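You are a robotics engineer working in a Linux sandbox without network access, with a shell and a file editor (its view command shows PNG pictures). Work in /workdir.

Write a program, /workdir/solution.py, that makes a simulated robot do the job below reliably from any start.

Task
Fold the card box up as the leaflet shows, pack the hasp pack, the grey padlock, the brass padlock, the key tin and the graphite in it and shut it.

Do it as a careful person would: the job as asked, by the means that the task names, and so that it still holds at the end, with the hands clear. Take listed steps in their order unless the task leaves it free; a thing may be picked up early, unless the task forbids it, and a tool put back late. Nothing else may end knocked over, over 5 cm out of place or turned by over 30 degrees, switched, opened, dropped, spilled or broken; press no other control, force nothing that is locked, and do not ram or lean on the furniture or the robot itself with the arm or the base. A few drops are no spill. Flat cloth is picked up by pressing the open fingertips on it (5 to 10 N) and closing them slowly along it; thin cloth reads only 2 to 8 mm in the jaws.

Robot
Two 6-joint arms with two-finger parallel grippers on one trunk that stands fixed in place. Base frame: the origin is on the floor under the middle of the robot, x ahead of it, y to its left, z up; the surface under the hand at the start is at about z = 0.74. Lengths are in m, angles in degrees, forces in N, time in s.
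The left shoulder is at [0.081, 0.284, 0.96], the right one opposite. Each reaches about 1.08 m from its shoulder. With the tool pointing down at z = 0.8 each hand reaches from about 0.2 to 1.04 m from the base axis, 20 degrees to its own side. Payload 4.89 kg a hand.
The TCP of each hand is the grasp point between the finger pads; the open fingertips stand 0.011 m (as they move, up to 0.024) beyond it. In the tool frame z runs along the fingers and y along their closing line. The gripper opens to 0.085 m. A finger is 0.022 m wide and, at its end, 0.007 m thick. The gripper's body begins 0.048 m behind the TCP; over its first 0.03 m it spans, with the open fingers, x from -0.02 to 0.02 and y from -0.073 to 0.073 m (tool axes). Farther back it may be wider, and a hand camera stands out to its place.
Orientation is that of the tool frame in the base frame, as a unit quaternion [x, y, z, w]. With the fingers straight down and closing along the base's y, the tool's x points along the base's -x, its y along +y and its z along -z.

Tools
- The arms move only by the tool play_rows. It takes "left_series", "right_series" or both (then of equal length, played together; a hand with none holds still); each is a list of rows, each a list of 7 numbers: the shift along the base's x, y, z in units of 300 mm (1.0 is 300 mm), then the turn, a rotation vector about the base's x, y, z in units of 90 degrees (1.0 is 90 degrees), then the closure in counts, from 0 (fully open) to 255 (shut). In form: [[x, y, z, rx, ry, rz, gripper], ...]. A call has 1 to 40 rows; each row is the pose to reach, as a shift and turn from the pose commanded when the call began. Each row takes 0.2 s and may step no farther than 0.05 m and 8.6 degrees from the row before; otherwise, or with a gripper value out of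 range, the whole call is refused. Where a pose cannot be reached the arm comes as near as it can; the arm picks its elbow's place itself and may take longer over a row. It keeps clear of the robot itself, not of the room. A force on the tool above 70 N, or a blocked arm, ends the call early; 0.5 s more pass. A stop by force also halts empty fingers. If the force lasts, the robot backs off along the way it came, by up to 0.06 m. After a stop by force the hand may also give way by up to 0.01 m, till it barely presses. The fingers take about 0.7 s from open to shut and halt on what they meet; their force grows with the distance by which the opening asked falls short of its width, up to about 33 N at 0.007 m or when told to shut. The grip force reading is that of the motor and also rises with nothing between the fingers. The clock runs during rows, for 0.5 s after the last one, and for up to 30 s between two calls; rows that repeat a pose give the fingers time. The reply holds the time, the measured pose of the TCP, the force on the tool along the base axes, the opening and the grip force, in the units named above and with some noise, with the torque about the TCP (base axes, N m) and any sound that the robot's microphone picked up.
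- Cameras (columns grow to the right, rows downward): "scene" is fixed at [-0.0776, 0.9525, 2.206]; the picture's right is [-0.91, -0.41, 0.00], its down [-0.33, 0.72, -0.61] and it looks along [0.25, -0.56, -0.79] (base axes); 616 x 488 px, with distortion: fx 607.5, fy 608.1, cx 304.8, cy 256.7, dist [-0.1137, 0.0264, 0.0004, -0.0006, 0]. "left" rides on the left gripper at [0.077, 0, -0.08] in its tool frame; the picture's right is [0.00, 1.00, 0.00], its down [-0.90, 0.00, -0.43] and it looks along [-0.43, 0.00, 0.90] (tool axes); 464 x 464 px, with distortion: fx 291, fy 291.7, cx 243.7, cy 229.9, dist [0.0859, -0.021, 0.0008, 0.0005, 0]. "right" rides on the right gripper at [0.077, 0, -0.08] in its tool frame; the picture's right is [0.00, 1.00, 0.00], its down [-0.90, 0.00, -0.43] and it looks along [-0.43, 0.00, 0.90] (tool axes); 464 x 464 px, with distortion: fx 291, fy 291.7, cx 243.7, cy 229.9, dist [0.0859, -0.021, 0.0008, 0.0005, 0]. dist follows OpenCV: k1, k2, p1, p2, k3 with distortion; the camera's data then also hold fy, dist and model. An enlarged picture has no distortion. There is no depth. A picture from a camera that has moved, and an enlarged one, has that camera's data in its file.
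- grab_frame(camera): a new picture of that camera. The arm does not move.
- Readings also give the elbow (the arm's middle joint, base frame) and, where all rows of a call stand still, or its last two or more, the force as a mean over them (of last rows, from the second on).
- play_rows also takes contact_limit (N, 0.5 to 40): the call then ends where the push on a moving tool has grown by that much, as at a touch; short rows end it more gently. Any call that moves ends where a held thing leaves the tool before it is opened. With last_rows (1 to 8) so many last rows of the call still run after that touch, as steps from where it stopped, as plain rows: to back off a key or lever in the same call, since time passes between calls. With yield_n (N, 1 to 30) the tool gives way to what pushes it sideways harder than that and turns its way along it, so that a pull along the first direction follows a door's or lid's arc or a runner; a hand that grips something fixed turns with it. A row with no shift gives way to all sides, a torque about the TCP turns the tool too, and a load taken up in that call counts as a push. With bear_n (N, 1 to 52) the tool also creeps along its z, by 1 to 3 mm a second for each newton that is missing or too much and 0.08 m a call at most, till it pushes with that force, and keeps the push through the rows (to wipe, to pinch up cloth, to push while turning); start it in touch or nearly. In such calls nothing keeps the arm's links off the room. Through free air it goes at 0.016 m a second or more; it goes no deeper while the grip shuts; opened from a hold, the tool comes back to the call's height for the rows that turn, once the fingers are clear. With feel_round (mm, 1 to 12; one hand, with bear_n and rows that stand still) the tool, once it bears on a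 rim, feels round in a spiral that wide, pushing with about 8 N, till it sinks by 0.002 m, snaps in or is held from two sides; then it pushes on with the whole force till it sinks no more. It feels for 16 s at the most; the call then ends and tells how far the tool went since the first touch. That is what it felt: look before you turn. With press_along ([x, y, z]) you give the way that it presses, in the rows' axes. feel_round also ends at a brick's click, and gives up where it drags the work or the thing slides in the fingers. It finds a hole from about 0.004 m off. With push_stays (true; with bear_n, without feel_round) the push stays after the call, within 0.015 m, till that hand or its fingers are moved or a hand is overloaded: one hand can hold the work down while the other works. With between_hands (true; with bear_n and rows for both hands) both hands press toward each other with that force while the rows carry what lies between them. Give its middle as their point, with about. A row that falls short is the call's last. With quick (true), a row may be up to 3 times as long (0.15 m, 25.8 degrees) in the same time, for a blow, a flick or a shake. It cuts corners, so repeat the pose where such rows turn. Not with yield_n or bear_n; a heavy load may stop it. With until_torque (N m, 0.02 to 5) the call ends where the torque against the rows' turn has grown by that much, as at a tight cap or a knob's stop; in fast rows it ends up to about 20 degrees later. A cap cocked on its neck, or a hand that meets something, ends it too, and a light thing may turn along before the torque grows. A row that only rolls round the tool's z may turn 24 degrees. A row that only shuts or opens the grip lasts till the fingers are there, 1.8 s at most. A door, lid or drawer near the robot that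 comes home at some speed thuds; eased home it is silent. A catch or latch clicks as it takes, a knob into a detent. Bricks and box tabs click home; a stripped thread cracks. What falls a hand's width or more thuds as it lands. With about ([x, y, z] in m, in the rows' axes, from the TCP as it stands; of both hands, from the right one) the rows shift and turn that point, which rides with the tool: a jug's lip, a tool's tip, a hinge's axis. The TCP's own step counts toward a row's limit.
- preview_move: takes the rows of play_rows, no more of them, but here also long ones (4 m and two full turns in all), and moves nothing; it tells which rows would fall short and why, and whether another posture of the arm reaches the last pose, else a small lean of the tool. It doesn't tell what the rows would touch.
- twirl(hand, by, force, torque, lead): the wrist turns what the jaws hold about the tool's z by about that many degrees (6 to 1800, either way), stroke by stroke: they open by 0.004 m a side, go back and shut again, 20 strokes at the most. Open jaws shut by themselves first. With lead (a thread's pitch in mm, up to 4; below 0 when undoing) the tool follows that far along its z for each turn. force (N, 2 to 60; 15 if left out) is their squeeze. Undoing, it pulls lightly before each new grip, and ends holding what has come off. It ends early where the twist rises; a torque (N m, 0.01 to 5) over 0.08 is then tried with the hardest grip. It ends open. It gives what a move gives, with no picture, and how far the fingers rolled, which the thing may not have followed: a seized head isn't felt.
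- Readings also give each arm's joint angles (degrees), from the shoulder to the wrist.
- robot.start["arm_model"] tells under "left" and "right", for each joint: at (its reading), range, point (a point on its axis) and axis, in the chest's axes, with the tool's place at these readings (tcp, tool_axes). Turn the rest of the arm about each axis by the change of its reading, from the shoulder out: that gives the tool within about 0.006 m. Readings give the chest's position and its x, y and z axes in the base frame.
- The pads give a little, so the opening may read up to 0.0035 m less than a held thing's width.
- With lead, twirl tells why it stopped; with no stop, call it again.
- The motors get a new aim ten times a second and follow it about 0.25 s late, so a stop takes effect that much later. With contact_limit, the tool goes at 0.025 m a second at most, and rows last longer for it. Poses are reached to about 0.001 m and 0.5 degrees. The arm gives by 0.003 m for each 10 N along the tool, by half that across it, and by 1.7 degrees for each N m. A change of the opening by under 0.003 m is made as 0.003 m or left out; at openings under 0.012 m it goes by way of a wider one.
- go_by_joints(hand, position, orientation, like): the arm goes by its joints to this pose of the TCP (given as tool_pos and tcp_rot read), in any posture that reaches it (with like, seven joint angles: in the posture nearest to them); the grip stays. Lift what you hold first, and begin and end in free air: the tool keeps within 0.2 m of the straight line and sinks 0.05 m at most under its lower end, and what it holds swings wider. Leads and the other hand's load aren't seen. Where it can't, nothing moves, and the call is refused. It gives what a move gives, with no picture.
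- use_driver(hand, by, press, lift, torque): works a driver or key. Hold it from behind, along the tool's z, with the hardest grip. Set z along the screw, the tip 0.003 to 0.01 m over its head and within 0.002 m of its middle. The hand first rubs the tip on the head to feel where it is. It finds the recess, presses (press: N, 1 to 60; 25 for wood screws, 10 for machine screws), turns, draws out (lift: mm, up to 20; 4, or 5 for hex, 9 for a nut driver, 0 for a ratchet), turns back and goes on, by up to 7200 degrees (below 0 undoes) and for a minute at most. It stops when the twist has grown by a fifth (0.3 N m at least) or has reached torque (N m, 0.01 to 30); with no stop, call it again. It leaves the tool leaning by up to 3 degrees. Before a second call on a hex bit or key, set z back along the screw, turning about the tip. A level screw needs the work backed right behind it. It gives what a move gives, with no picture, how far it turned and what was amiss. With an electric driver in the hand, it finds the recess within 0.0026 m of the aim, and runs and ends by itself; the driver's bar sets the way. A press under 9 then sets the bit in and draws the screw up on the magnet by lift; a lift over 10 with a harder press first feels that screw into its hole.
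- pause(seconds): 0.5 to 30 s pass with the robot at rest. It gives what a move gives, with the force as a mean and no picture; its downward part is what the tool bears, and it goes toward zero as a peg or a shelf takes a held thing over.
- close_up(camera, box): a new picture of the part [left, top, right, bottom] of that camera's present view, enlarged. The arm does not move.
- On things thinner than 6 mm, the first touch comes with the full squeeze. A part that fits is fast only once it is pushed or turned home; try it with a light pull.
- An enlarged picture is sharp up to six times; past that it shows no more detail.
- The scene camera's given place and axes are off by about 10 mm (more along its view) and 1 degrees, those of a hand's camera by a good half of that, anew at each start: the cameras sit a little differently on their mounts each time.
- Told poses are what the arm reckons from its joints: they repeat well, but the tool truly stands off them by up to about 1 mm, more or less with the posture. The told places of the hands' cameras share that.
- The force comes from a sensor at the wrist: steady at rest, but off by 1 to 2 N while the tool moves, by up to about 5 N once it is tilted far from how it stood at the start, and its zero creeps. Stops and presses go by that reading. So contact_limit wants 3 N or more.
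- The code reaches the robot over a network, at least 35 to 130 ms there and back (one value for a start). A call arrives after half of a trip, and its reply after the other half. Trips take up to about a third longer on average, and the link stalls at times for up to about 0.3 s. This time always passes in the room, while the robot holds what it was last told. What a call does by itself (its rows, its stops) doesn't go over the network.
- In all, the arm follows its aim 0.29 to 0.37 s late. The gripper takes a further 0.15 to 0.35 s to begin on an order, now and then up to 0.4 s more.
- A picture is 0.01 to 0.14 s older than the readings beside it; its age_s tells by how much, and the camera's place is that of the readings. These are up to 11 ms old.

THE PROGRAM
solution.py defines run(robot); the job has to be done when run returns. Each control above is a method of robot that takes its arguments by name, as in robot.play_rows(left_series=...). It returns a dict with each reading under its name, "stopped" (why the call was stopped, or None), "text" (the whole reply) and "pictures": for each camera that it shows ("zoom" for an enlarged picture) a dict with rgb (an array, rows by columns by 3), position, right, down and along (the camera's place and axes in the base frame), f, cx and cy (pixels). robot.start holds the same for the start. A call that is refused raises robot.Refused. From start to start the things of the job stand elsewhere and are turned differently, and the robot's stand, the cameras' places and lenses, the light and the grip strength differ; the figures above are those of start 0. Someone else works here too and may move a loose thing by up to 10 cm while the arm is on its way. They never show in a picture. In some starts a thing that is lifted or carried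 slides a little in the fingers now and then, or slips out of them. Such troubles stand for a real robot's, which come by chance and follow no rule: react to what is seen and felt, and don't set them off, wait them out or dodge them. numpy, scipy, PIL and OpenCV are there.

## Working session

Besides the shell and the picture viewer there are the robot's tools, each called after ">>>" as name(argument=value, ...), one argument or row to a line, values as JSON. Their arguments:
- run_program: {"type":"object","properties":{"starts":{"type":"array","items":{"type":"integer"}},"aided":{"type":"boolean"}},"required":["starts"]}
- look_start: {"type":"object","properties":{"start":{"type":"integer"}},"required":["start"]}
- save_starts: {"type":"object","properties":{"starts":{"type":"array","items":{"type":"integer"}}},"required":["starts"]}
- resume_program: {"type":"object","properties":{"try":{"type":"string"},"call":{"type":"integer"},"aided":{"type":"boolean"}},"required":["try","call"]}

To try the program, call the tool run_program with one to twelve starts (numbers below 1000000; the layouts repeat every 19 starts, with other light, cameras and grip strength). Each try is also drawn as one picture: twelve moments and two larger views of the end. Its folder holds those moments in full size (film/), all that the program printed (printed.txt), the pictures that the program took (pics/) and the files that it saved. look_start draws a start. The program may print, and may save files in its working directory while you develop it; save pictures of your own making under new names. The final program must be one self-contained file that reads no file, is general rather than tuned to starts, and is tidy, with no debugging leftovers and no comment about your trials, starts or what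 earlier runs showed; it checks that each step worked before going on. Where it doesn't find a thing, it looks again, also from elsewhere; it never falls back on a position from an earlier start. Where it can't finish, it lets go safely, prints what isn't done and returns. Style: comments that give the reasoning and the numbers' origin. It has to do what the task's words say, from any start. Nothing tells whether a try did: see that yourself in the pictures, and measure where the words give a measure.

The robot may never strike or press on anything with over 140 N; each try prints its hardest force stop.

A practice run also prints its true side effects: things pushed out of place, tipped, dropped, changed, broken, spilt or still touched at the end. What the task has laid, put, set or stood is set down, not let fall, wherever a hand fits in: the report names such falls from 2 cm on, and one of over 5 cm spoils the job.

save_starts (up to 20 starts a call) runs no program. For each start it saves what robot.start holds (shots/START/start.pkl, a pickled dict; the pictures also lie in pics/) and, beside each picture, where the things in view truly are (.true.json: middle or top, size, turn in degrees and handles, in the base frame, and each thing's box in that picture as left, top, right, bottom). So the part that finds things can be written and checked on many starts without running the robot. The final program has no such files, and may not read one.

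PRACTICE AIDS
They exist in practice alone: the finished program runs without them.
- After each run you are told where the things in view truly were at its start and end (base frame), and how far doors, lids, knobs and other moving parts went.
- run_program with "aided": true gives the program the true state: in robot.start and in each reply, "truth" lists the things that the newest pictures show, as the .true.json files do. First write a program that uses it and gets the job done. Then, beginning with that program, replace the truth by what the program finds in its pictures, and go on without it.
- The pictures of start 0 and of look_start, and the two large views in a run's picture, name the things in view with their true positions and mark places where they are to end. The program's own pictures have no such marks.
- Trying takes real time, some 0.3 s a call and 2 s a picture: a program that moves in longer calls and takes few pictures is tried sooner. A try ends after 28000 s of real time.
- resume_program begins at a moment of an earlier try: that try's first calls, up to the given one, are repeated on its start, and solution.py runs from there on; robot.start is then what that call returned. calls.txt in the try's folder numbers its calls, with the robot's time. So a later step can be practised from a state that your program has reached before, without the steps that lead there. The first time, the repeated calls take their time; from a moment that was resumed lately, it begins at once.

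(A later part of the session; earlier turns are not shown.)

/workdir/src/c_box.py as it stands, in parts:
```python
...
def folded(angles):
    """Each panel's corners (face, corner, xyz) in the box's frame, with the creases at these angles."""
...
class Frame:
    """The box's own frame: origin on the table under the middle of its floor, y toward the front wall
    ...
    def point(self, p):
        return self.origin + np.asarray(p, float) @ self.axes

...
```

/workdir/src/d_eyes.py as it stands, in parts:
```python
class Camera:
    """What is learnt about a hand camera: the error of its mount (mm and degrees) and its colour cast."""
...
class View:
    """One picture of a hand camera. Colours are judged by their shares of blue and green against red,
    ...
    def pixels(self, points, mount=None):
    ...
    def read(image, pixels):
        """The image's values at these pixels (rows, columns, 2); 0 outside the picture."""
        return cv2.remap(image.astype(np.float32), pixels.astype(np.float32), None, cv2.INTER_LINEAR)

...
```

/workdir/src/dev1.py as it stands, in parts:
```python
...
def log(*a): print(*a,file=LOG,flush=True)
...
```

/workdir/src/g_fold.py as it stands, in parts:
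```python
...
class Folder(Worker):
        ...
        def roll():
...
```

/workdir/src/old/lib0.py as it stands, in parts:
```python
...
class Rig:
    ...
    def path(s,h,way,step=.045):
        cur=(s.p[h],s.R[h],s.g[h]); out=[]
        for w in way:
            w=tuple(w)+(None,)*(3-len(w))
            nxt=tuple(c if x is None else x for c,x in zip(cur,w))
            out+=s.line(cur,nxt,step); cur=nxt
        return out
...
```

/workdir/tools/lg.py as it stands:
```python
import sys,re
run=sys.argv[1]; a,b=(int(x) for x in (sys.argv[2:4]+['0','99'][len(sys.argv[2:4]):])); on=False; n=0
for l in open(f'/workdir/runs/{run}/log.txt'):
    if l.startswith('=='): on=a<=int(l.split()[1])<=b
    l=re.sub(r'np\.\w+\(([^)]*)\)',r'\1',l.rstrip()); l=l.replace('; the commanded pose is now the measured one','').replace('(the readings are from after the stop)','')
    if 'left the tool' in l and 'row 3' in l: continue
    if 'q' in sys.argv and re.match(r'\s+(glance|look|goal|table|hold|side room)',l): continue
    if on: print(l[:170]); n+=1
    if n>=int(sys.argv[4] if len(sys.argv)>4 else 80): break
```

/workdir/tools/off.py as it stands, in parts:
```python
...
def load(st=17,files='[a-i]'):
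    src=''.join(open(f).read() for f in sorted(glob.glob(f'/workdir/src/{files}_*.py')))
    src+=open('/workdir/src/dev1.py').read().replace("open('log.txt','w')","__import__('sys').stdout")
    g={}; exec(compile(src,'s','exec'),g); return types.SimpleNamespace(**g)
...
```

```bash
cd /workdir && cat src/e_items.py src/h_pack.py
```

```text
class Item:
    """A thing to pack. Its own x runs along its length, on a padlock toward the shackle; the jaws close
    across its width. Sizes are those of its body (mm), hues in degrees."""

    def __init__(self, name, size, hues, place, along, shackle=0, disc=False):
        self.name, self.hues, self.place, self.along = name, hues, place, along
        self.length, self.width, self.height = size
        self.shackle, self.disc = shackle, disc
        corners = ray(np.radians(np.arange(0, 360, 20))).T if disc else [(1, 1), (1, -1), (-1, -1), (-1, 1)]
        self.body = np.multiply(corners, size[:2]) / 2
        foot, top, out = self.length / 2, self.length / 2 + shackle, 0.37 * self.width
        bars = [[(foot, out), (top - 9, out), (top - 9, out - 6), (foot, out - 6)],
                [(top - 9, out), (top, out - 11), (top, 0), (top - 6, 0), (top - 11, out - 6)]]
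        self.bars = [np.multiply(bar, (1, s)) for bar in bars for s in (1, -1)] if shackle else []

    def evidence(self, view):
        """+1 for the thing's own colour and -1 for others. Glare and lettering only add white, so hue
        tells the things apart, and white counts a little for any of them."""
        hue, colour, light = np.moveaxis(cv2.cvtColor(cv2.GaussianBlur(view.rgb, (0, 0), 0.8), cv2.COLOR_RGB2HSV), 2, 0)
        pale = colour < 0.17
        if self.hues:
            # Card, at a hue of 33, is the only dull colour that comes close to one of theirs.
            own = (hue > self.hues[0]) & (hue < self.hues[1]) & ~pale & ((abs(hue - 33) > 9) | (colour > 0.55))
        else:
            own = pale & (light > 40) & (light < 215)
        return np.select([own, pale & (light > 150), pale], [1, 0.4, -0.2], -1) * view.free

    def find(self, view, near, reach, room):
        """Its foot's middle and its heading, within `reach` of the point `near`; None if it is not there."""
        evidence, eye = self.evidence(view), view.station()[0]
        foot, heading, span = np.array(near, float), 0, 0 if self.disc else 180 if self.shackle else 90
        for cell, step in ((2, 6), (1, 1)):
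            plan = Plan(foot, reach + 70, cell, foot[2] + self.height)
            # Seen from aside, the thing's foot peeps out from under its top, toward the camera.
            peep = (eye - foot)[:2] * self.height / (eye - foot)[2]
            seen = np.where((room.on_table(plan.points) > 0) & (room.from_leaflet(plan.points) > 0),
                            plan.draw(view, evidence), -1).astype(np.float32)
            score, place, heading = plan.best(seen, ((a, self.stamp(plan, a, peep)) for a in
                                                     heading + np.radians(np.arange(-span, span + 1, step))))
            foot[:2], reach, span = place, 0, min(span, 6)
        return (foot, heading, score) if score > 0.6 else None

    def stamp(self, plan, heading, peep):
        """The thing's shape less a border round it, scaled so that a perfect match gives 1.5."""
        R = turn(UP * heading)[:2, :2].T
        body = plan.stamp([np.vstack([self.body @ R, self.body @ R + peep])], 70)
        shape = np.maximum(body, plan.stamp([bar @ R + peep / 2 for bar in self.bars], 70))
        border = cv2.dilate(shape, np.ones((3, 3)), iterations=6 // plan.cell) - shape
        return shape / shape.sum() - 0.5 * border / border.sum()

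    def outline(self, foot, heading):
        flat = np.vstack([*np.linspace(self.body, np.roll(self.body, 1, 0), 8), *self.bars])
        return foot + np.column_stack([flat, np.zeros(len(flat))]) @ turn(UP * heading).T


# In the order of packing. The places (box frame) leave room for the fingers between the things, and for
# the lid's wings and tuck along the walls.
ITEMS = [Item("hasp pack", (92, 38, 18), (195, 255), (-37, 33), (1, 0)),
         Item("grey padlock", (36, 45, 18), None, (-52, -22), (0, -1), shackle=29),
         Item("brass padlock", (33, 40, 16), (36, 66), (9.5, -22), (0, -1), shackle=26),
         Item("key tin", (46, 46, 18), (110, 165), (51, 36), (0, 1), disc=True),
         Item("graphite", (78, 26, 18), (-1, 20), (62, -32), (0, 1))]


class Packer(Folder):
    """Packing, with the left hand, which is on the board's side; and shutting the lid."""
    BOARD = 11      # the board's thickness
    GRIP = 3.5      # fingertips above a thing's foot

    def __init__(self, robot):
        super().__init__(robot)
        self.seen = {}      # where each thing was last seen: its foot and its heading

    def ground(self, point):
        """The point under `point` on the board, the box's floor or the table."""
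        point = np.array([*point[:2], TABLE])
        if self.room.from_board(point) < -5:
            return point + UP * self.BOARD
        return point + UP * CARD * np.all(np.abs(self.box.local(point)[:2]) < (101, 89))

    def spot(self, item, view, near, reach):
        """Looks for the thing in the view, and once more if it lies higher or lower than supposed."""
        found = item.find(view, self.ground(near), reach, self.room)
        if found and self.ground(found[0])[2] != found[0][2]:
            found = item.find(view, self.ground(found[0]), 15, self.room)
        if found:
            self.seen[item.name] = found[:2]
        self.compare_item(item, found)  # dev
        return bool(found)

    def seek(self, item, near):
        """Looks for the thing round `near`, on the board and in the box, each from up to three sides."""
        for side in np.array([(-1, 0, 0), (0, 1, 0), (0, -1, 0)]):
            for place in (near, self.room.board, self.box.origin):
                place = self.ground(place)
                with contextlib.suppress(Trouble):
                    view, = self.views_from({"left": self.eye(place + 70 * side, 260, side, 0)}, max(self.top(), 150) + 20)
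                    if self.spot(item, view, place, 200):
                        return view
        raise Trouble(f"the {item.name} was not found")

    def skim(self, goal, least=45, **options):
        """Takes the left hand to over the goal, as low as the box allows, so that what slips falls little.
        A thing sticks out up to 60 mm from the fingers; farther out the hand is higher than a 45 degree cone."""
        rim = self.box.point(rim_points(folded(self.bent))[0][1])

        def clear(pose):
            away = np.linalg.norm(rim[:, :2] - pose.p[:2], axis=1)
            return self.over(pose, max(least, np.max(rim[:, 2] - TABLE + 20 - np.maximum(away - 60, 0))))

        start = clear(self.rig.aim["left"])
        way = self.rig.line("left", start, clear(goal), self.rig.joints("left"), 28)[0]
        self.rig.go({"left": [start] + [clear(pose) for pose in way]}, rest=1, **options)
        self.rig.settle("left")

    def grasp(self, item):
        """The poses to take the thing and to put it down; of the ways to hold it, the one with the least
        turning. Close to its base the arm only reaches with the hand leaning."""
        foot, heading = self.seen[item.name]
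        place, along = self.box.point([*item.place, CARD]), self.box.vector([*item.along, 0])
        headings = np.radians(np.arange(0, 180, 15)) if item.disc else [heading]
        others = [other.outline(*self.seen[other.name]) for other in ITEMS if other is not item and other.name in self.seen]
        ways = []
        for heading, sign, lean in itertools.product(headings, (1, -1), (0, 15, -15)):
            long = np.array([*ray(heading), 0])
            R0, R1 = (axes(-UP, sign * v) @ turn((0, np.radians(lean), 0)) for v in (long, along))
            take, put = (Pose(p + UP * (self.GRIP + abs(lean) / 7) - R[:, 2] * tip_reach(item.width), R, item.width)
                         for p, R in ((foot, R0), (place, R1)))
            fingers = foot + np.outer((1, -1), R0[:, 1]) * (item.width / 2 + 12)
            crowded = max([0] + [25 - np.linalg.norm(rim - finger, axis=1).min() for rim in others for finger in fingers])
            turning = np.linalg.norm(rotvec(R0.T @ self.rig.aim["left"].R)) + 0.5 * np.linalg.norm(rotvec(R0.T @ R1))
            ways.append((turning + abs(lean) + crowded * item.disc, take, put))
        for _, take, put in sorted(ways, key=lambda way: way[0]):
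            if self.rig.can([{"left": [self.over(take, 75), take, self.over(take, 75), self.over(put, 75), put]}]):
                return take, put
        raise Trouble(f"the {item.name} is out of reach")

    def take(self, item, spare):
        """Picks the thing up, with `spare` mm of room beside each finger. Gives the poses of `grasp`."""
        rig = self.rig
        for _ in range(5):
            # It may be moved while the hand is on its way, so it is looked at again from just above.
            foot = self.seen[item.name][0]
            self.skim(self.grasp(item)[0].moved(gap=85), 75)
            if not self.spot(item, self.snap("left"), foot, 110):
                self.seek(item, foot)
            elif np.linalg.norm(self.seen[item.name][0] - foot) < 12:
                break
        else:
            raise Trouble(f"the {item.name} does not stay in its place")
        take, put = self.grasp(item)
        wide = take.moved(gap=item.width + 2 * spare)
        rig.go({"left": [self.over(wide, 75)]}, rest=2)
        rig.go({"left": [wide.moved(UP * (item.height + 2))]}, step=20)
        # Near its base the arm takes a hard touch badly, unless it comes at 4 mm a second.
        slow = np.linalg.norm(take.p[:2] - rig.arms["left"].base) < 345
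        rig.go({"left": [wide]}, step=0.8 if slow else 2, contact_limit=8)
        # 4 mm short of the width give 12 to 20 N, which holds a padlock and spares a carton.
        for squeeze in (4, 7):
            rig.go({"left": [take.moved(gap=item.width - squeeze)]}, rest=3)
            log("   grip", item.name, rig.opening("left"), rig.reply["left_gripper_force"])  # dev
            if self.holds(item):
                return take, put
        raise Trouble(f"the {item.name} was not gripped")

    def holds(self, item):
        return abs(self.rig.opening("left") - item.width) < 5 and self.rig.reply["left_gripper_force"] > 7

    def set_down(self, item, pose):
        """Lowers the thing until it touches and lets it go. It may have slid down in the fingers."""
        rig, pose = self.rig, pose.moved(gap=self.rig.aim["left"].gap)
        rig.go({"left": [pose.moved(UP * 24)]}, step=20, carrying=True)
        stop = rig.move({"left": [pose.moved(-UP * 1.5)]}, step=2, contact_limit=6, carrying=True)
        high = rig.measured("left").p[2] - pose.p[2]
        log("   set down", round(high, 1), rig.force("left"), (stop or "")[:80])  # dev
        if high > 13:
            return False
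        rig.go({"left": [rig.aim["left"].moved(gap=item.width + 8)]}, rest=3)
        rig.go({"left": [self.over(rig.aim["left"], 75)]}, step=20)
        return True

    def packed(self, item):
        """Whether the thing lies on the floor, clear of where the wings, the tuck and the back wall come."""
        x, y, _ = self.box.local(item.outline(*self.seen[item.name])).T
        return np.abs(x).max() < 91 and y.min() > -80 and y.max() < 70

    def pack(self, item):
        rig = self.rig

        def act(attempt):
            take, put = self.take(item, 7 if attempt % 2 == 0 else 4.5)
            try:
                before = self.box
                self.skim(put.moved(gap=rig.aim["left"].gap), carrying=True)
                if not self.in_place() and self.make_out([self.snap(hand) for hand in HANDS]):
                    put = self.box.adopt(put, before)
                    self.skim(put.moved(gap=rig.aim["left"].gap), carrying=True)
                if not self.holds(item):
                    raise Trouble(f"the {item.name} slipped out")
                if not self.set_down(item, put):
                    raise Trouble(f"something is in the way of the {item.name}")
            except Trouble:
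                if self.holds(item):
                    self.skim(take.moved(gap=rig.aim["left"].gap), carrying=True)
                    self.set_down(item, take)
                raise
            finally:
                self.seen[item.name] = self.ground(rig.aim["left"].tip), self.seen[item.name][1]

        def done():
            near = self.seen[item.name][0]
            if rig.aim["left"].tip[2] < TABLE + 100:
                rig.go({"left": [self.over(rig.aim["left"].moved(gap=85), 130)]}, rest=2)
            if not self.spot(item, self.snap("left"), near, 60):
                self.seek(item, near)
            return self.packed(item)

        if not self.seen:
            # The right hand watches the box from beside it; one view of the board serves for all the things.
            self.travel({"right": self.aside("right")})
            view = self.seek(item, self.room.board)
            for other in ITEMS:
                self.spot(other, view, self.room.board, 200)
        elif item.name not in self.seen:
            self.seek(item, self.room.board)
        self.repeat(act, done, 6)

    def shut(self):
        """The back hand pushes the lid over from outside. With the lid 22 degrees short of shut the front
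        hand turns the tuck in, and both go down together until the tuck is behind the front wall."""
        hand, rig = self.back, self.rig

        def pushing(wall, total, along, lean):
            off = CARD / 2 + 9 * abs(np.sin(np.radians(total + lean)))      # the fingertip's corner touches
            return self.box.pose(lid_point(wall, total - wall, along, -off), (0, 1), (0, -lean))

        def steering(total, tuck, down):
            a = np.radians(tuck)
            point = lid_point(90, total - 90, 168.6 + down * np.cos(a) + 1.5 * np.sin(a), down * np.sin(a) - 1.5 * np.cos(a))
            return self.box.pose(point + (0, 3, -5), (-1, 0), (0, 60))

        def jammed(zero):
            # Rightly steered, the lid goes down under 7 N.
            return (rig.force(hand) - zero)[2] > 11

        def act(attempt):
            start = self.bent["back wall"] + 0.77 * self.bent.get("lid", 0)
            way = [a for a in ((35, 35, 150, 55), (45, 45, 150, 55), (55, 55, 140, 55), (70, 75, 120, 55),
                               (85, 95, 100, 55), (90, 115, 85, 50), (90, 130, 78, 45), (90, 145, 72, 42)) if a[1] > start]
            first = pushing(start - 14, start - 14, 195, 55) if start < 60 else pushing(90, 140, 72, 42).moved(UP * 25)
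            self.arrive({hand: first, self.front: self.box.pose((0, 140, 105), (-1, 0), (0, 60))})
            zero = rig.force(hand)
            rig.go({hand: [pushing(*a) for a in way + [(90, 158, 70, 40)]]}, step=12, rest=1)
            self.bent.update({"back wall": 90, "lid": 70})
            self.show("T158", self.front)  # dev
            rig.go({self.front: [steering(158, *a) for a in ((30, 50), (48, 36), (65, 33))]}, step=8)
            for tuck in (104, 111, 118):
                rig.go({self.front: [steering(158, 85, 26), steering(158, tuck, 22)]}, step=5, rest=1)
                self.show(f"tuck {tuck}", self.front)  # dev
                for total, down in ((163, 20), (166, 18), (169, 17)):
                    rig.go({hand: [pushing(90, total + 2, 70, 40)], self.front: [steering(total, tuck, down)]}, step=5, rest=1)
                    self.show(f"T{total}", self.front)  # dev
                    if jammed(zero):
                        break
                else:
                    break
                rig.go({hand: [pushing(90, 158, 70, 40)], self.front: [steering(158, 85, 26)]}, step=5, rest=1)
            else:
                raise Trouble("the lid jams")
            rig.go({self.front: [rig.aim[self.front].moved(self.box.vector((0, 30, 10)))]}, step=8)
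            for total in (176, 181, 184, 186):
                rig.go({hand: [pushing(90, total, 70, 40)]}, step=3, rest=1)
                self.show(f"T{total}", self.front)  # dev
                if (rig.force(hand) - zero)[2] > 7 and total > 181 or (rig.force(hand) - zero)[2] > 20:
                    break
            rig.wait(8)
            rig.go({hand: [rig.aim[hand].moved(UP * 80)]}, step=8)
            self.bent.update({"lid": 91, "tuck": 90})

        def done():
            self.look()
            # Seen from low behind, a lid that has come up again stands out above the front wall.
            low = self.eye(self.box.point((0, -270, 0)), 190, self.box.vector((0, -1, 0)), -25)
            views = self.views_from({hand: low}) + [self.snap(self.front)]
            return self.make_out(views, ("lid",)) and self.bent["lid"] > 87

        self.repeat(act, done)

    def steps(self):
        return [("find the blank", self.survey),
                ("fold the sides up", self.sides),
                ("fold the front ears in", lambda: self.ears("front")),
                ("lock the front wall", self.front_wall),
                ("fold the back ears in", lambda: self.ears("back")),
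                ("lift the tuck", self.tuck),
                ("fold the back wall up", lambda: self.back_wall(0)),
                ("fold the wings in", self.wings),
                ("raise the lid", lambda: self.back_wall(40)),
                *[(f"pack the {item.name}", lambda item=item: self.pack(item)) for item in ITEMS],
                ("shut the lid", self.shut)]
```

```bash
cd /workdir && ls src/old && python3 tools/lg.py 043_start17 1 3 110 && grep -n "def ear" -A32 src/old/f_job_ctx3.py | head -90
```

```text
b_rig.py
b_rig_039.py
dev0.py
e1.py
e2.py
f_job_039.py
f_job_ctx3.py
lib0.py
== 1 fold the sides up #13 18s real 17
   side room {'far': 122.02996080815332, 'near': -14.675426503849451}
   glance 17 0.16 [ -0.7 -23.4   0. ] -1.0
   look [(160, 0.9)] {}
   [28s #19] true at [ 0.2 -0.1] -0.0
   glance 18 0.16 [ -1.8 -79.5   0. ] -0.7
   look [(159, 0.89)] {}
   [37s #25] true at [ 0.3 -0. ] -0.0
   hold [-6.3  1.2 45. ] [-36.7  49.2   5.2]
   table -0.2 [-2.9 -0.9  4.2]
   push 14.4 41.5 slid -1.0 [14.8 -0.7 -0.1]
   [72s #38] peak FL [-6.4  0.8 45.4] FR [12.   1.   4.4] ls=146 lbe=-27 lfe=-27
   look [(135, 0.81), (135, 0.81)] {'far side': 86}
   [82s #44] true at [-0.1 -0.3] -0.0 ls=86 lfe=-12 lbe=-12
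   goal [ 500. -200.  740.] 90 move [ 65.6 -31.9  14.6] cost 1153 6
   glance 100 0.88 [-1.3 -0.9  0. ] 0.0
   goal [ 500. -200.  740.] 90 move [ 65.6 -31.9  14.6] cost 1153 6
   look [(263, 1.0)] {}
   [100s #54] true at [ 0.4 -0.3] -0.1
   glance 45 0.47 [ 0.4 -1.8  0. ] -0.4
   look [(260, 1.0)] {}
   [108s #60] true at [ 0.1 -0.4] -0.1
   glance 43 0.44 [ 0.  -2.1  0. ] -0.5
   look [(261, 1.0)] {}
   [116s #66] true at [ 0.3 -0.4] -0.1
   hold [-1.8 -0.7 42.2] [ 37.5 -50.3   5. ]
   table -1.0 [0.5 1.9 1.4]
   push 14.4 41.5 slid -1.5 [-14.5  -0.2   4.6]
   [151s #79] peak FL [-10.9   0.3   5.7] FR [ 1.8  1.1 42.6] rs=144 rfe=-23 rbe=-23
   look [(231, 0.94)] {'near side': 86}
   [160s #85] true at [ 0.  -0.3] 0.0 rs=86
== 2 fold the front ears in #85 160s real 185
   glance 48 0.4 [-0.3 -0.6  0. ] -0.4
   look [(251, 0.98)] {}
   [169s #91] true at [ 0.1 -0.3] 0.0
   glance 52 0.39 [-0.5 -0.6  0. ] -0.4
   look [(250, 0.97)] {}
   [177s #97] true at [-0.1 -0.1] 0.0
   hold [-3.7 -0.8 43.5] [  0.3 -60.4   3.7]
   [194s #106] ear peak FL [0.6 0.9 0.4] FR [-4.  -0.6 43.1] lfe=154 ls=89 rbe=-10
   [207s #112] ear peak FL [-2.2  2.6  3. ] FR [-0.2 -9.5 44.4] rs=134 rfe=-0 ls=86
   look [(238, 0.96)] {'far front ear': 92, 'near front ear': 3}
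   [216s #118] true at [ 0.4 -0.8] 0.2 lfe=83 rs=86
   glance 54 0.46 [-0.6  1.   0. ] -0.7
   look [(236, 0.97)] {}
   [225s #124] true at [ 0.3 -1. ] 0.2
   glance 49 0.43 [-0.6  0.8  0. ] -0.4
   look [(237, 0.96)] {}
   [234s #130] true at [ 0.3 -0.6] 0.2
   hold [-3.9 -1.  43.2] [  0.7 -60.2   3.7]
   [250s #139] ear peak FL [-2.2  2.4  2.8] FR [  2.  -14.4  43.4] rs=132
   look [(232, 0.97)] {'far front ear': 95, 'near front ear': 5}
   [260s #145] true at [ 0.2 -0.3] -0.2 rfe=4 rs=86
   glance 50 0.41 [-0.4  1.   0. ] -0.8
   look [(228, 0.95)] {}
   [268s #151] true at [ 0.2 -0.3] -0.1
   glance 55 0.49 [-0.3  1.   0. ] -0.6
   look [(228, 0.94)] {}
   [276s #157] true at [ 0.1 -0.5] -0.2
   hold [-1.9  1.2 43.2] [  0.7 -60.4   3.9]
   [293s #166] ear peak FL [-2.4  8.5  1.4] FR [-2.1 -7.1 27.1] rfe=15 rs=100
   look [(108, 0.48), (219, 0.89)] {'far front ear': 96, 'near front ear': 83}
   [302s #172] true at [ 0.6 -0.2] 0.0
== 3 lock the front wall #172 302s real 345
   glance 55 0.51 [-0.4  0.5  0. ] -0.4
   look [(210, 0.9)] {}
   [312s #178] true at [ 0.5 -0.4] 0.0 rs=86
   glance 58 0.55 [-0.3  0.2  0. ] -0.5
   look [(210, 0.91)] {}
   [320s #184] true at [ 0.5 -0.4] 0.0
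   hold [-2.9 -6.8 42.9] [  0.6 -60.2   3.8]
   table -0.9 [ 0.7 -0.3  2.1]
   push 17.0 44.0 slid -1.0 [-1.3 16.6  5.7]
   STOP stopped in row 21 (left hand): the force on the tool passed its limit at 79 N 
Starting the step again: stopped in row 21 (left hand): the force on the tool passed its limit at 79 N 
   look [(154, 0.62), (105, 0.45)] {'front wall': 55, 'inner wall': 28}
   [371s #204] true at [-0.8 -0.3] 0.1 iw=28 wt=9 rfe=68 fw=56 ls=76
   glance 104 0.53 [-0.7 -0.8  0. ] 0.2
   look [(154, 0.62), (150, 0.59)] {}
   [381s #210] true at [-1.7 -0.3] 0.3
   glance 119 0.6 [ 4.3 -0.9  0. ] 0.4
   hold [-4.6 -6.6 45.6] [  0.5 -59.4   3.7]
   [406s #221] rolled FL [0.7 1.4 1.9] FR [-4.2 -4.3 45.1] wt=60 iw=116 fw=89 rfe=131 rs=54 ls=70 rbe=-6
   !! room 6
   HEARD click, click
   [417s #229] press 38 clicks 2 FL [ 0.1  2.2 -0.2] FR [-7.2 -2.9 33. ] lfe=126 wt=97 fw=87 iw=85 rfe=118
   look [(167, 0.65), (76, 0.31)] {'front wall': 58}
   [426s #234] true at [-0.4 -0.2] -0.3 wt=88 iw=94 rfe=97 fw=58 lfe=112
   glance 92 0.67 [8.9 0.2 0. ] 0.1
   look [(169, 0.66), (169, 0.66)] {}
   [435s #240] true at [-0.5 -0.2] -0.3
   glance 90 0.66 [8.8 0.2 0. ] 0.1
   look [(167, 0.64), (167, 0.64)] {}
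   [443s #246] true at [-0.3 -0.2] -0.3
   hold [-2.8 -8.  43.3] [  0.6 -60.    3.8]
   [468s #255] rolled FL [-0.   3.4  1.5] FR [-2.5 -3.8 43.6] wt=70 iw=112 fw=89 rfe=117 ls=72
   [481s #263] press 38 clicks 0 FL [0.7 1.8 0.8] FR [-8.4 -1.3 41.2] lfe=108 wt=73 fw=84 rfe=103
   [486s #267] press 37 clicks 0 FL [ 0.1  0.5 -1.1] FR [-7.2 -1.1 40.8]
   [490s #271] press 35 clicks 0 FL [1.1 0.8 0.4] FR [-7.3 -0.8 45.5]
   look [(125, 0.49), (184, 0.66)] {'front wall': 58, 'inner wall': 20}
   [498s #276] true at [ 0.  -0.7] 0.2 wt=76 iw=104 rfe=96 fw=56
   glance 85 0.46 [-1.8  2.5  0. ] 0.2
   look [(181, 0.64), (183, 0.64)] {}
   [507s #282] true at [-0.2 -0.5] 0.3
   glance 83 0.47 [-2.   2.8  0. ] 0.4
   look [(187, 0.66), (189, 0.67)] {}
   [515s #288] true at [-0.1 -0.8] 0.2
   hold [-4.6 -7.  43.8] [  0.8 -59.7   3.7]
   [540s #297] rolled FL [0.3 1.7 1.6] FR [-4.4 -4.6 43.6] wt=70 iw=111 fw=88 rfe=117 rs=51
   [552s #305] press 38 clicks 0 FL [ 1.5 -0.  -0.6] FR [-7.6  0.4 38.4] wt=72 fw=85 rfe=104
148:    def ear(self, hand, s, e):
149-        def at(inner, outer, y, z=16):
150-            return self.box.pose((s * (inner + outer) / 2, e * y, z), (0, e), (8 * (s < 0), 0), outer - inner)
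151-        self.travel({hand: at(145, 197, 126)}, 75)
152-        self.go({hand: [at(100, 152, 132), at(75, 127, 122), at(66, 118, 104), at(64, 116, 72)]}, step=12)
153-        self.go({hand: [at(77, 104, 66)]}, rest=3)
154-        self.go({hand: [at(77, 104, 48)]}, step=8, rest=1)
155-        self.dev.show('ear peak', cams=[hand])
156-        self.go({hand: [at(77, 104, 70), at(66, 116, 76), at(66, 116, 104), at(66, 116, 112, 75)]}, step=14)
157-        self.dev.show('ear', hand)
158-
159-    def front_ears(self):
160-        self.locate()
161-        self.travel({self.back: self.box.pose((0, -60, 10), (0, -1), (0, -12), 60),
162-                     self.front: self.box.pose((0, 140, 110), (0, 1))})
163-        self.press(self.back, (0, 1))
164-        for s in (1, -1):
165-            self.ear(self.front, s, 1)
166-
167-    def front_wall(self):
168-        hand = self.front
169-        self.locate()
170-        at = self.flap_pose((0, 141.3), (0, 1), (-1, 0))
171-        self.travel({hand: at(61, 10)}, 80)
172-        self.pry(hand, at, 52, 85)
173-
174-        self.go({hand: [at(35, 52), at(55, 50), at(66, 16)]}, step=12)
175-        self.dev.show('off', cams=[hand])
176-        self.roll()
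177-
178-    def roll(self):
179-        hand = self.front
180-
```

```bash
cd /workdir && ls runs/043_start17 runs/043_start17/pics | head -80; cat tools/off.py; cat tools/mock.py
```

```text
runs/043_start17:
calls.txt
film
film.png
kept.pkl
log.txt
pics
printed.txt
solution.py
state0.pkl
state1.pkl
state2.pkl
state3.pkl

runs/043_start17/pics:
000_left.json
000_left.png
000_right.json
000_right.png
000_scene.json
000_scene.png
002_right.json
002_right.png
003_left.json
003_left.png
006_left.json
006_left.png
007_right.json
007_right.png
011_left.json
011_left.png
012_right.json
012_right.png
015_left.json
015_left.png
016_right.json
016_right.png
019_left.json
019_left.png
020_right.json
020_right.png
022_left.json
022_left.png
023_right.json
023_right.png
026_left.json
026_left.png
027_right.json
027_right.png
029_left.json
029_left.png
030_right.json
030_right.png
048_right.json
048_right.png
054_left.json
054_left.png
055_right.json
055_right.png
058_left.json
058_left.png
059_right.json
059_right.png
067_left.json
067_left.png
068_right.json
068_right.png
070_left.json
070_left.png
071_right.json
071_right.png
074_left.json
074_left.png
075_right.json
075_right.png
077_left.json
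077_left.png
078_right.json
078_right.png
081_left.json
import pickle,glob,json,numpy as np,types,sys
def load(st=17,files='[a-i]'):
    src=''.join(open(f).read() for f in sorted(glob.glob(f'/workdir/src/{files}_*.py')))
    src+=open('/workdir/src/dev1.py').read().replace("open('log.txt','w')","__import__('sys').stdout")
    g={}; exec(compile(src,'s','exec'),g); return types.SimpleNamespace(**g)
def start(st):
    s=pickle.load(open(f'/workdir/shots/{st}/start.pkl','rb')); d={}
    for f in sorted(glob.glob(f'/workdir/shots/{st}/pics/*.true.json')):
        j=json.load(open(f))
        for t in (j if isinstance(j,list) else j.get('things',j.get('truth'))): d[t['name']]=t
    return s,d
def survey(st):
    f=glob.glob(f'/workdir/runs/04[012]_start{st}/data.pkl')[0]
    D=pickle.load(open(f,'rb')); d={}
    for x in D[::-1]:
        for t in x[3] or []: d[t['name']]=t
    return D,{**start(st)[1],**d}
def world(S,st):
    D,d=survey(st); M={h:S.Camera() for h in S.HANDS}
    V=[S.View(p,M[h]) for tag,h,p,_ in D if tag in('over','cal')]
    B=S.search_box(V[1::-1],S.Frame(500,-150,0),{},180); B=S.Frame(*B.origin[:2],B.heading)
    B=S.fit_box(V,B,{},calibrate=True)[0]
    for h in M: M[h].gains[:]=np.mean([v.cast(B) for v in V[2:] if v.mount is M[h].mount],0)
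    V=[S.View(p,M[h]) for tag,h,p,_ in D if tag in('over','cal')]
    return B,S.Room(V+[S.View(start(st)[0]['pictures'][h],M[h]) for h in M]),M,D,d
def cached(S,st):
    b,r=pickle.load(open('/workdir/v/worlds.pkl','rb'))[st]
    B=S.Frame.__new__(S.Frame); B.__dict__.update(b); R=S.Room.__new__(S.Room); R.__dict__.update(r)
    M={h:S.Camera() for h in S.HANDS}
    for h,c in pickle.load(open('/workdir/v/cams.pkl','rb'))[st].items(): M[h].__dict__.update(c)
    return B,R,M
import sys,time,traceback; sys.path.insert(0,'/workdir/tools')
from off import *
from scipy.spatial.transform import Rotation as Ro
S=load(); G=S.Rig.move.__globals__
LINES=[]
G['log']=lambda *a: LINES.append(' '.join(map(str,a))); G['SHOW']=False
G['print']=lambda *a: LINES.append('PRINT '+' '.join(map(str,a[1:]))+' @'+'>'.join(f.name for f in traceback.extract_tb(sys.exc_info()[2])[1:]))
class Fake:
    def __init__(s,st):
        s.start=start(st)[0]; s.r={k:v for k,v in s.start.items() if k!='pictures'}; s.r['stopped']=None; s.n=0; s.truth={}
        chest=np.array(s.start['chest position'])*1000
        s.arms={h:S.Arm(s.start['arm_model'][h],chest) for h in S.HANDS}; s.minR={h:999 for h in S.HANDS}; s.pics=0
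    def play_rows(s,**k):
        s.n+=1; s.r=dict(s.r)
        for h in S.HANDS:
            rows=k.get(h+'_series')
            if not rows: continue
            assert 1<=len(rows)<=40
            p0=np.array(s.r[h+'_tool_pos'])*1000; R0=Ro.from_quat(s.r[h+'_tcp_rot']).as_matrix(); q=np.radians(s.r[h+'_joint angles'])[S.Arm.USED]
            last=np.zeros(6)
            for r in rows:
                r=np.array(r); assert np.linalg.norm(r[:3]-last[:3])*300<=50,'long row'
                assert (Ro.from_rotvec(r[3:6]*np.pi/2)*Ro.from_rotvec(last[3:]*np.pi/2).inv()).magnitude()<=np.radians(8.6),'turn'
                last=r[:6]; p=p0+r[:3]*300; R=S.turn(r[3:6]*np.pi/2)@R0; q=s.arms[h].solve(p,R,q)
                if p[2]+R[2,2]*S.tip_reach(85*(1-r[6]/255))<750: s.minR[h]=min(s.minR[h],np.linalg.norm(p[:2]-s.arms[h].points[0,:2]))
            j=np.zeros(7); j[S.Arm.USED]=np.degrees(q)
            s.r.update({h+'_tool_pos':p/1000,h+'_tcp_rot':Ro.from_matrix(R).as_quat(),h+'_joint angles':j,h+'_finger_gap':.085*(1-r[6]/255),h+'_contact_force':[0,0,45 if 'bear_n' in k else 0],h+'_gripper_force':20})
            n=len(rows)
        s.r['clock']+=.2*n+.6; s.r['heard']='click, click'
        return s.r
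    def pause(s,seconds): s.r['clock']+=seconds; return s.r
class Mock(S.Packer):
    def snap(s,h): s.robot.pics+=1
    def survey(s):
        B,R,M=cached(S,s.st); s.overview(0); s.box=B; s.front,s.back=S.HANDS[::-1] if B.mirrored else S.HANDS
        s.rig.obstacles.append(lambda b:(R.from_leaflet(b[:,:3])-b[:,3]).min()); s.room=R
        for away,side,tilt in ((230,1,0),(110,-1,20)):
            try: s.views_from({h:s.eye(B.point((0,-77+e*away,0)),410,B.vector((0,e*side,0)),tilt) for h,e in ((s.front,1),(s.back,-1))},290)
            except S.Trouble as e: LINES.append('PRINT survey %s %s'%(away,e))
        s.views_from(s.look_poses(),285)
    def look(s,*l):
        s.views_from(s.look_poses())
        for n in l if s.acted else ():
            if 'side' in n: s.bent[n]=86
            if 'wing' in n: s.bent[n]=93
    acted=True
    def stand_clear(s): raise RuntimeError('retry')
    def make_out(s,v,l=()): return True
    def in_place(s): s.robot.pics+=2; return True
    def pry(s,hand,at,length,*a):
        out=S.unit(at(1,0).p-at(0,0).p); f=s.rig.force; c=[0]
        def force(h): c[0]+=1; return out*15*(c[0]>2)
        s.rig.force=force; super().pry(hand,at,length,*a); s.rig.force=f; return 0
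    def spot(s,item,view,near,reach):
        if np.linalg.norm(s.box.local(s.ground(near))[:2])<110:
            v=s.box.vector([*item.along,0]); s.seen[item.name]=s.box.point([*item.place,3]),np.arctan2(v[1],v[0]); return True
        t=s.d[item.name]; a=np.radians(t['yaw']+(90 if item.shackle else 0))
        s.seen[item.name]=np.array([*(np.array(t['centre'][:2])*1000-S.ray(a)*item.shackle/2),751]),a; return True
    def holds(s,item): return True
def one(st):
    j=Mock(Fake(st)); j.st=st; j.d=survey(st)[1]; t0=time.time(); out=[]
    for name,step in j.steps():
        LINES.clear()
        try: step()
        except Exception as e: out.append(f'  {name}: FAIL '+(str(e) if isinstance(e,S.Trouble) else '' if isinstance(e,RuntimeError) else traceback.format_exc()[-600:])); bad=1
        else: bad=0
        rooms=[int(l.split()[-1]) for l in LINES if '!! room' in l]
        if rooms: out.append(f'  {name}: room {min(rooms)}')
        out+=['  '+name+': '+l for l in dict.fromkeys(LINES) if l.startswith('PRINT')]
        if 'v' in sys.argv: out+=[l for l in dict.fromkeys(LINES) if 'goal' in l or 'raised 8' in l or 'raised 7' in l][:2]
        if bad: break
    print(st,'clock %.0f calls %d pics %d cpu %.0f'%(j.robot.r['clock'],j.robot.n,j.robot.pics,time.time()-t0),'minR',{h:round(v) for h,v in j.robot.minR.items()},*['\n'+o for o in out],flush=True)
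if __name__=='__main__':
    from multiprocessing import Pool
    Pool(2).map(one,[int(a) for a in sys.argv[1:] if a.isdigit()] or range(19),1)
```

```bash
cd /workdir
cat runs/043_start17/calls.txt | sed -n 1,40p | cut -c1-120; python3 - <<'E'
import pickle
k=pickle.load(open('/workdir/runs/043_start17/kept.pkl','rb'))
print(list(k)[:80])
print(k[14][1].keys(), k[14][3], k[14][4])
E
cat runs/043_start17/pics/015_left.json; grep -n "def ear" -A22 runs/022_start17/solution.py
```

```text
1 2.3 s play_rows
2 2.4 s grab_frame
3 2.5 s grab_frame
4 6.9 s play_rows
5 7.0 s grab_frame
6 7.1 s grab_frame
7 12.3 s play_rows
8 13.8 s play_rows
9 13.9 s grab_frame
10 14.0 s grab_frame
11 17.9 s play_rows
12 18.0 s grab_frame
13 18.1 s grab_frame
14 23.4 s play_rows
15 23.5 s grab_frame
16 23.6 s grab_frame
17 27.8 s play_rows
18 27.9 s grab_frame
19 28.0 s grab_frame
20 32.3 s play_rows
21 32.4 s grab_frame
22 32.5 s grab_frame
23 36.7 s play_rows
24 37.0 s grab_frame
25 37.1 s grab_frame
26 41.3 s play_rows
27 42.6 s play_rows
28 44.6 s play_rows
29 45.9 s play_rows
30 47.0 s play_rows
31 48.1 s play_rows
32 50.8 s play_rows
33 52.1 s play_rows
34 55.6 s play_rows
35 58.2 s play_rows
36 61.9 s play_rows
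37 72.5 s pause
38 72.6 s grab_frame
39 75.5 s play_rows
40 76.8 s play_rows
[2, 3, 5, 6, 9, 10, 12, 13, 15, 16, 18, 19, 21, 22, 24, 25, 38, 43, 44, 46, 47, 53, 54, 56, 57, 59, 60, 62, 63, 65, 66, 79, 84, 85, 87, 88, 90, 91, 93, 94, 96, 97, 106, 112, 117, 118, 120, 121, 123, 124, 126, 127, 129, 130, 139, 144, 145, 147, 148, 150, 151, 153, 154, 156, 157, 166, 171, 172, 174, 175, 177, 178, 180, 181, 183, 184, 203, 204, 206, 207]
{"position": [0.4474, -0.1513, 1.1407], "right": [0.0001, 1.0, 0.001], "down": [0.9956, -0.0002, 0.0935], "along": [0.0935, 0.001, -0.9956], "f": 291.0, "cx": 243.7, "cy": 229.9, "fy": 291.7, "dist": [0.0859, -0.021, 0.0008, 0.0005, 0], "model": "radial", "age_s": 0.036}394:    def ear(self, hand, s, e):
395-        def at(inner, outer, y, z=16):
396-            return self.box.pose((s * (inner + outer) / 2, e * y, z), (0, e), gap=outer - inner)
397-        self.travel({hand: at(145, 197, 126)}, 75)
398-        self.go({hand: [at(100, 152, 132), at(75, 127, 122), at(66, 118, 104), at(64, 116, 72)]}, step=12)
399-        self.go({hand: [at(77, 104, 66)]}, rest=3)
400-        self.go({hand: [at(77, 104, 48)]}, step=8, rest=1)
401-        self.dev.show('ear peak', cams=[hand])
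402-        self.go({hand: [at(77, 104, 70), at(66, 116, 76), at(66, 116, 104), at(66, 116, 112, 75)]}, step=14)
403-        self.dev.show('ear', hand)
404-
405-    def front_ears(self):
406-        self.locate()
407-        self.travel({self.back: self.box.pose((0, -60, 10), (0, -1), (0, -12), 60),
408-                     self.front: self.box.pose((0, 140, 110), (0, 1))})
409-        self.press(self.back, (0, 1))
410-        for s in (1, -1):
411-            self.ear(self.front, s, 1)
412-
413-    def front_wall(self):
414-        hand = self.front
415-        self.locate()
416-        at = self.flap_pose((0, 141.3), (0, 1), (-1, 0))Traceback (most recent call last):
  File "<stdin>", line 4, in <module>
KeyError: 14
```

```bash
cd /workdir && cat > tools/ov.py <<'E'
"""ov.py RUN call... : program pictures with the believed box drawn in -> v/o.png"""
import sys,glob,pickle; sys.path.insert(0,'/workdir/tools')
from off import *
import cv2
S=load()
def views(run):
    k=pickle.load(open(f'/workdir/runs/{run}/kept.pkl','rb'))
    st=pickle.load(open(sorted(glob.glob(f'/workdir/runs/{run}/state*.pkl'),key=lambda f:int(f.split('state')[-1][:-4]))[-1],'rb'))
    M={h:S.Camera() for h in S.HANDS}
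    for h,c in st['cams'].items(): M[h].__dict__.update(c)
    files={}
    for f in glob.glob(f'/workdir/runs/{run}/pics/*.json'):
        if 'true' in f: continue
        j=json.load(open(f))
        if 'age_s' in j: files[(tuple(j['position']),round(j['age_s'],3))]=f[:-5]+'.png'
    def get(n):
        cam,data,truth,box,bent=k[n]
        f=files[(tuple(float(x) for x in data['position']),round(data['age_s'],3))]
        B=None
        if box: B=S.Frame.__new__(S.Frame); B.__dict__.update(box)
        return S.View({**data,'rgb':cv2.imread(f)[:,:,::-1]},M[cam]),B,dict(bent),{t['name']:t for t in truth or []}
    return k,get
def draw(v,B,bent,on=True):
    im=np.ascontiguousarray(v.picture['rgb'][:,:,::-1])
    if on:
        for p in S.folded(bent).values():
            rim=np.linspace(p[1],np.roll(p[1],-1,0),6).transpose(1,0,2).reshape(-1,3)
            cv2.polylines(im,[np.round(v.pixels(B.point(rim))*16).astype(np.int32)],True,(255,0,0),1,cv2.LINE_AA,4)
    return im
def montage(ims,cols=3):
    ims=ims+[ims[0]*0]*(-len(ims)%cols if len(ims)>cols else 0)
    cv2.imwrite('/workdir/v/o.png',np.vstack([np.hstack(ims[i:i+cols]) for i in range(0,len(ims),cols)]))
if __name__=='__main__':
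    k,get=views(sys.argv[1]); ims=[]
    for a in sys.argv[2:]:
        if not a.isdigit(): continue
        v,B,bent,_=get(int(a)); im=draw(v,B,bent,'raw' not in sys.argv); cv2.putText(im,a+k[int(a)][0][0],(5,20),0,.7,(0,0,255),2); ims.append(im)
    montage(ims,2 if len(ims)==4 else 3)
E
python3 tools/ov.py 043_start17 15 16 56 57 87 88
```

```text
(no output)
```

View /workdir/v/o.png

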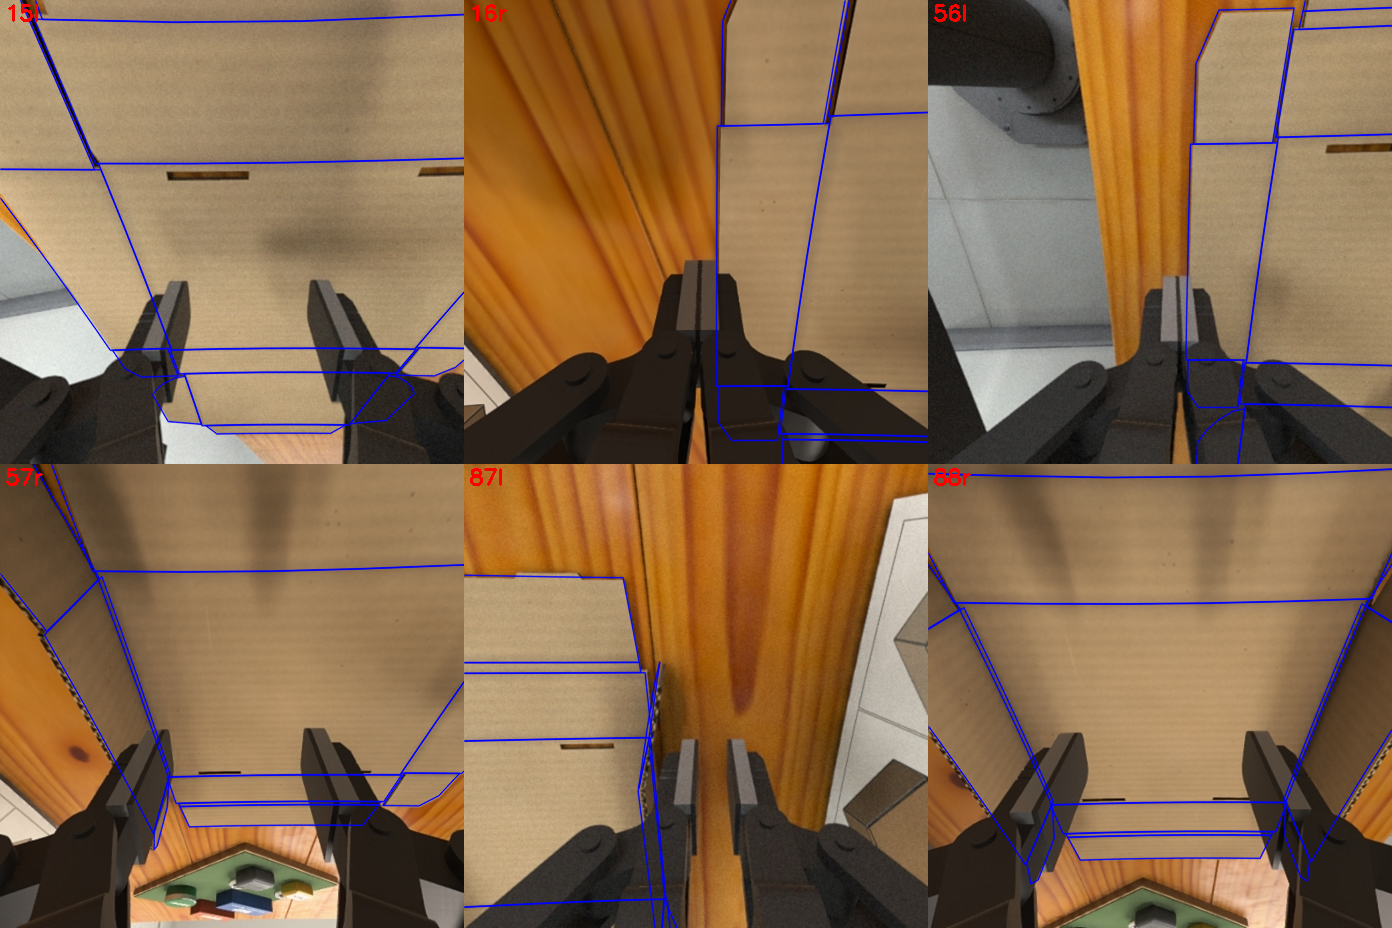

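```bash
cd /workdir && python3 tools/ov.py 043_start17 106 112 117 166 171 172 raw
```

```text
(no output)
```

View /workdir/v/o.png

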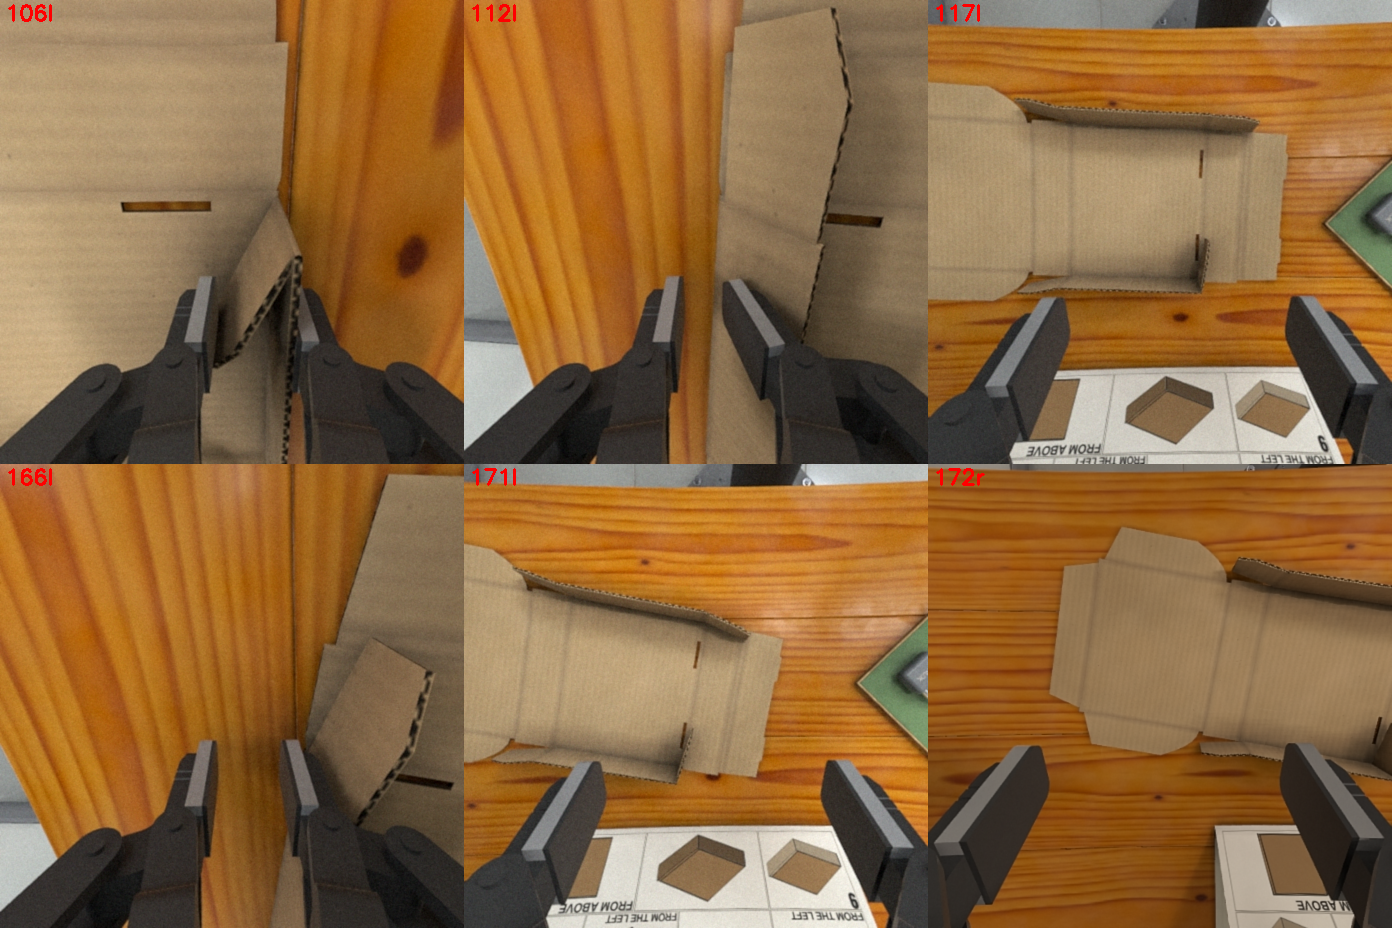

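```bash
cd /workdir && cat > /tmp/t1.py <<'E'
import sys; sys.path.insert(0,'/workdir/tools')
from ov import *
def flutes(v):
    g=cv2.GaussianBlur(v.rgb[...,1],(0,0),0.5)+4
    closed=cv2.morphologyEx(g,cv2.MORPH_CLOSE,np.ones((5,5)))
    return np.clip(1-g/closed,0,0.3)
ims=[]
for run,ns in (('043_start17',(117,171)),('043_start0',None),('043_start14',None),('043_start6',None)):
    k,get=views(run)
    if ns is None:
        import re
        L=open(f'/workdir/runs/{run}/log.txt').read().splitlines()
        n=[int(re.search(r'#(\d+)',L[i+1]).group(1)) for i,l in enumerate(L) if "front ear'" in l and '#' in L[i+1]]
        print(run,n); ns=[n[0]-(0 if run.endswith('14') else 1)]+([n[-1]-1] if run.endswith('6') else [])
    for n in ns:
        v,B,bent,T=get(n); ims.append(cv2.cvtColor((flutes(v)/0.3*255).astype(np.uint8),cv2.COLOR_GRAY2BGR))
        print(run,n,{a[9:]:round(t['now']) for a,t in T.items() if 'ear' in a})
montage(ims)
E
python3 /tmp/t1.py
```

```text
043_start17 117 {'left front ear': 83, 'left back ear': -12}
043_start17 171 {'left front ear': 82, 'right front ear': 14, 'left back ear': -12}
043_start0 [108, 135, 162]
043_start0 107 {'left front ear': 83, 'left back ear': -13}
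043_start14 [109]
043_start14 109 {'right front ear': 82, 'right back ear': -13, 'left front ear': 12}
043_start6 [135, 152, 179]
043_start6 134 {'left front ear': 82, 'right front ear': 2, 'left back ear': -13}
043_start6 178 {'right front ear': 14, 'left back ear': -13, 'left front ear': 82}
```

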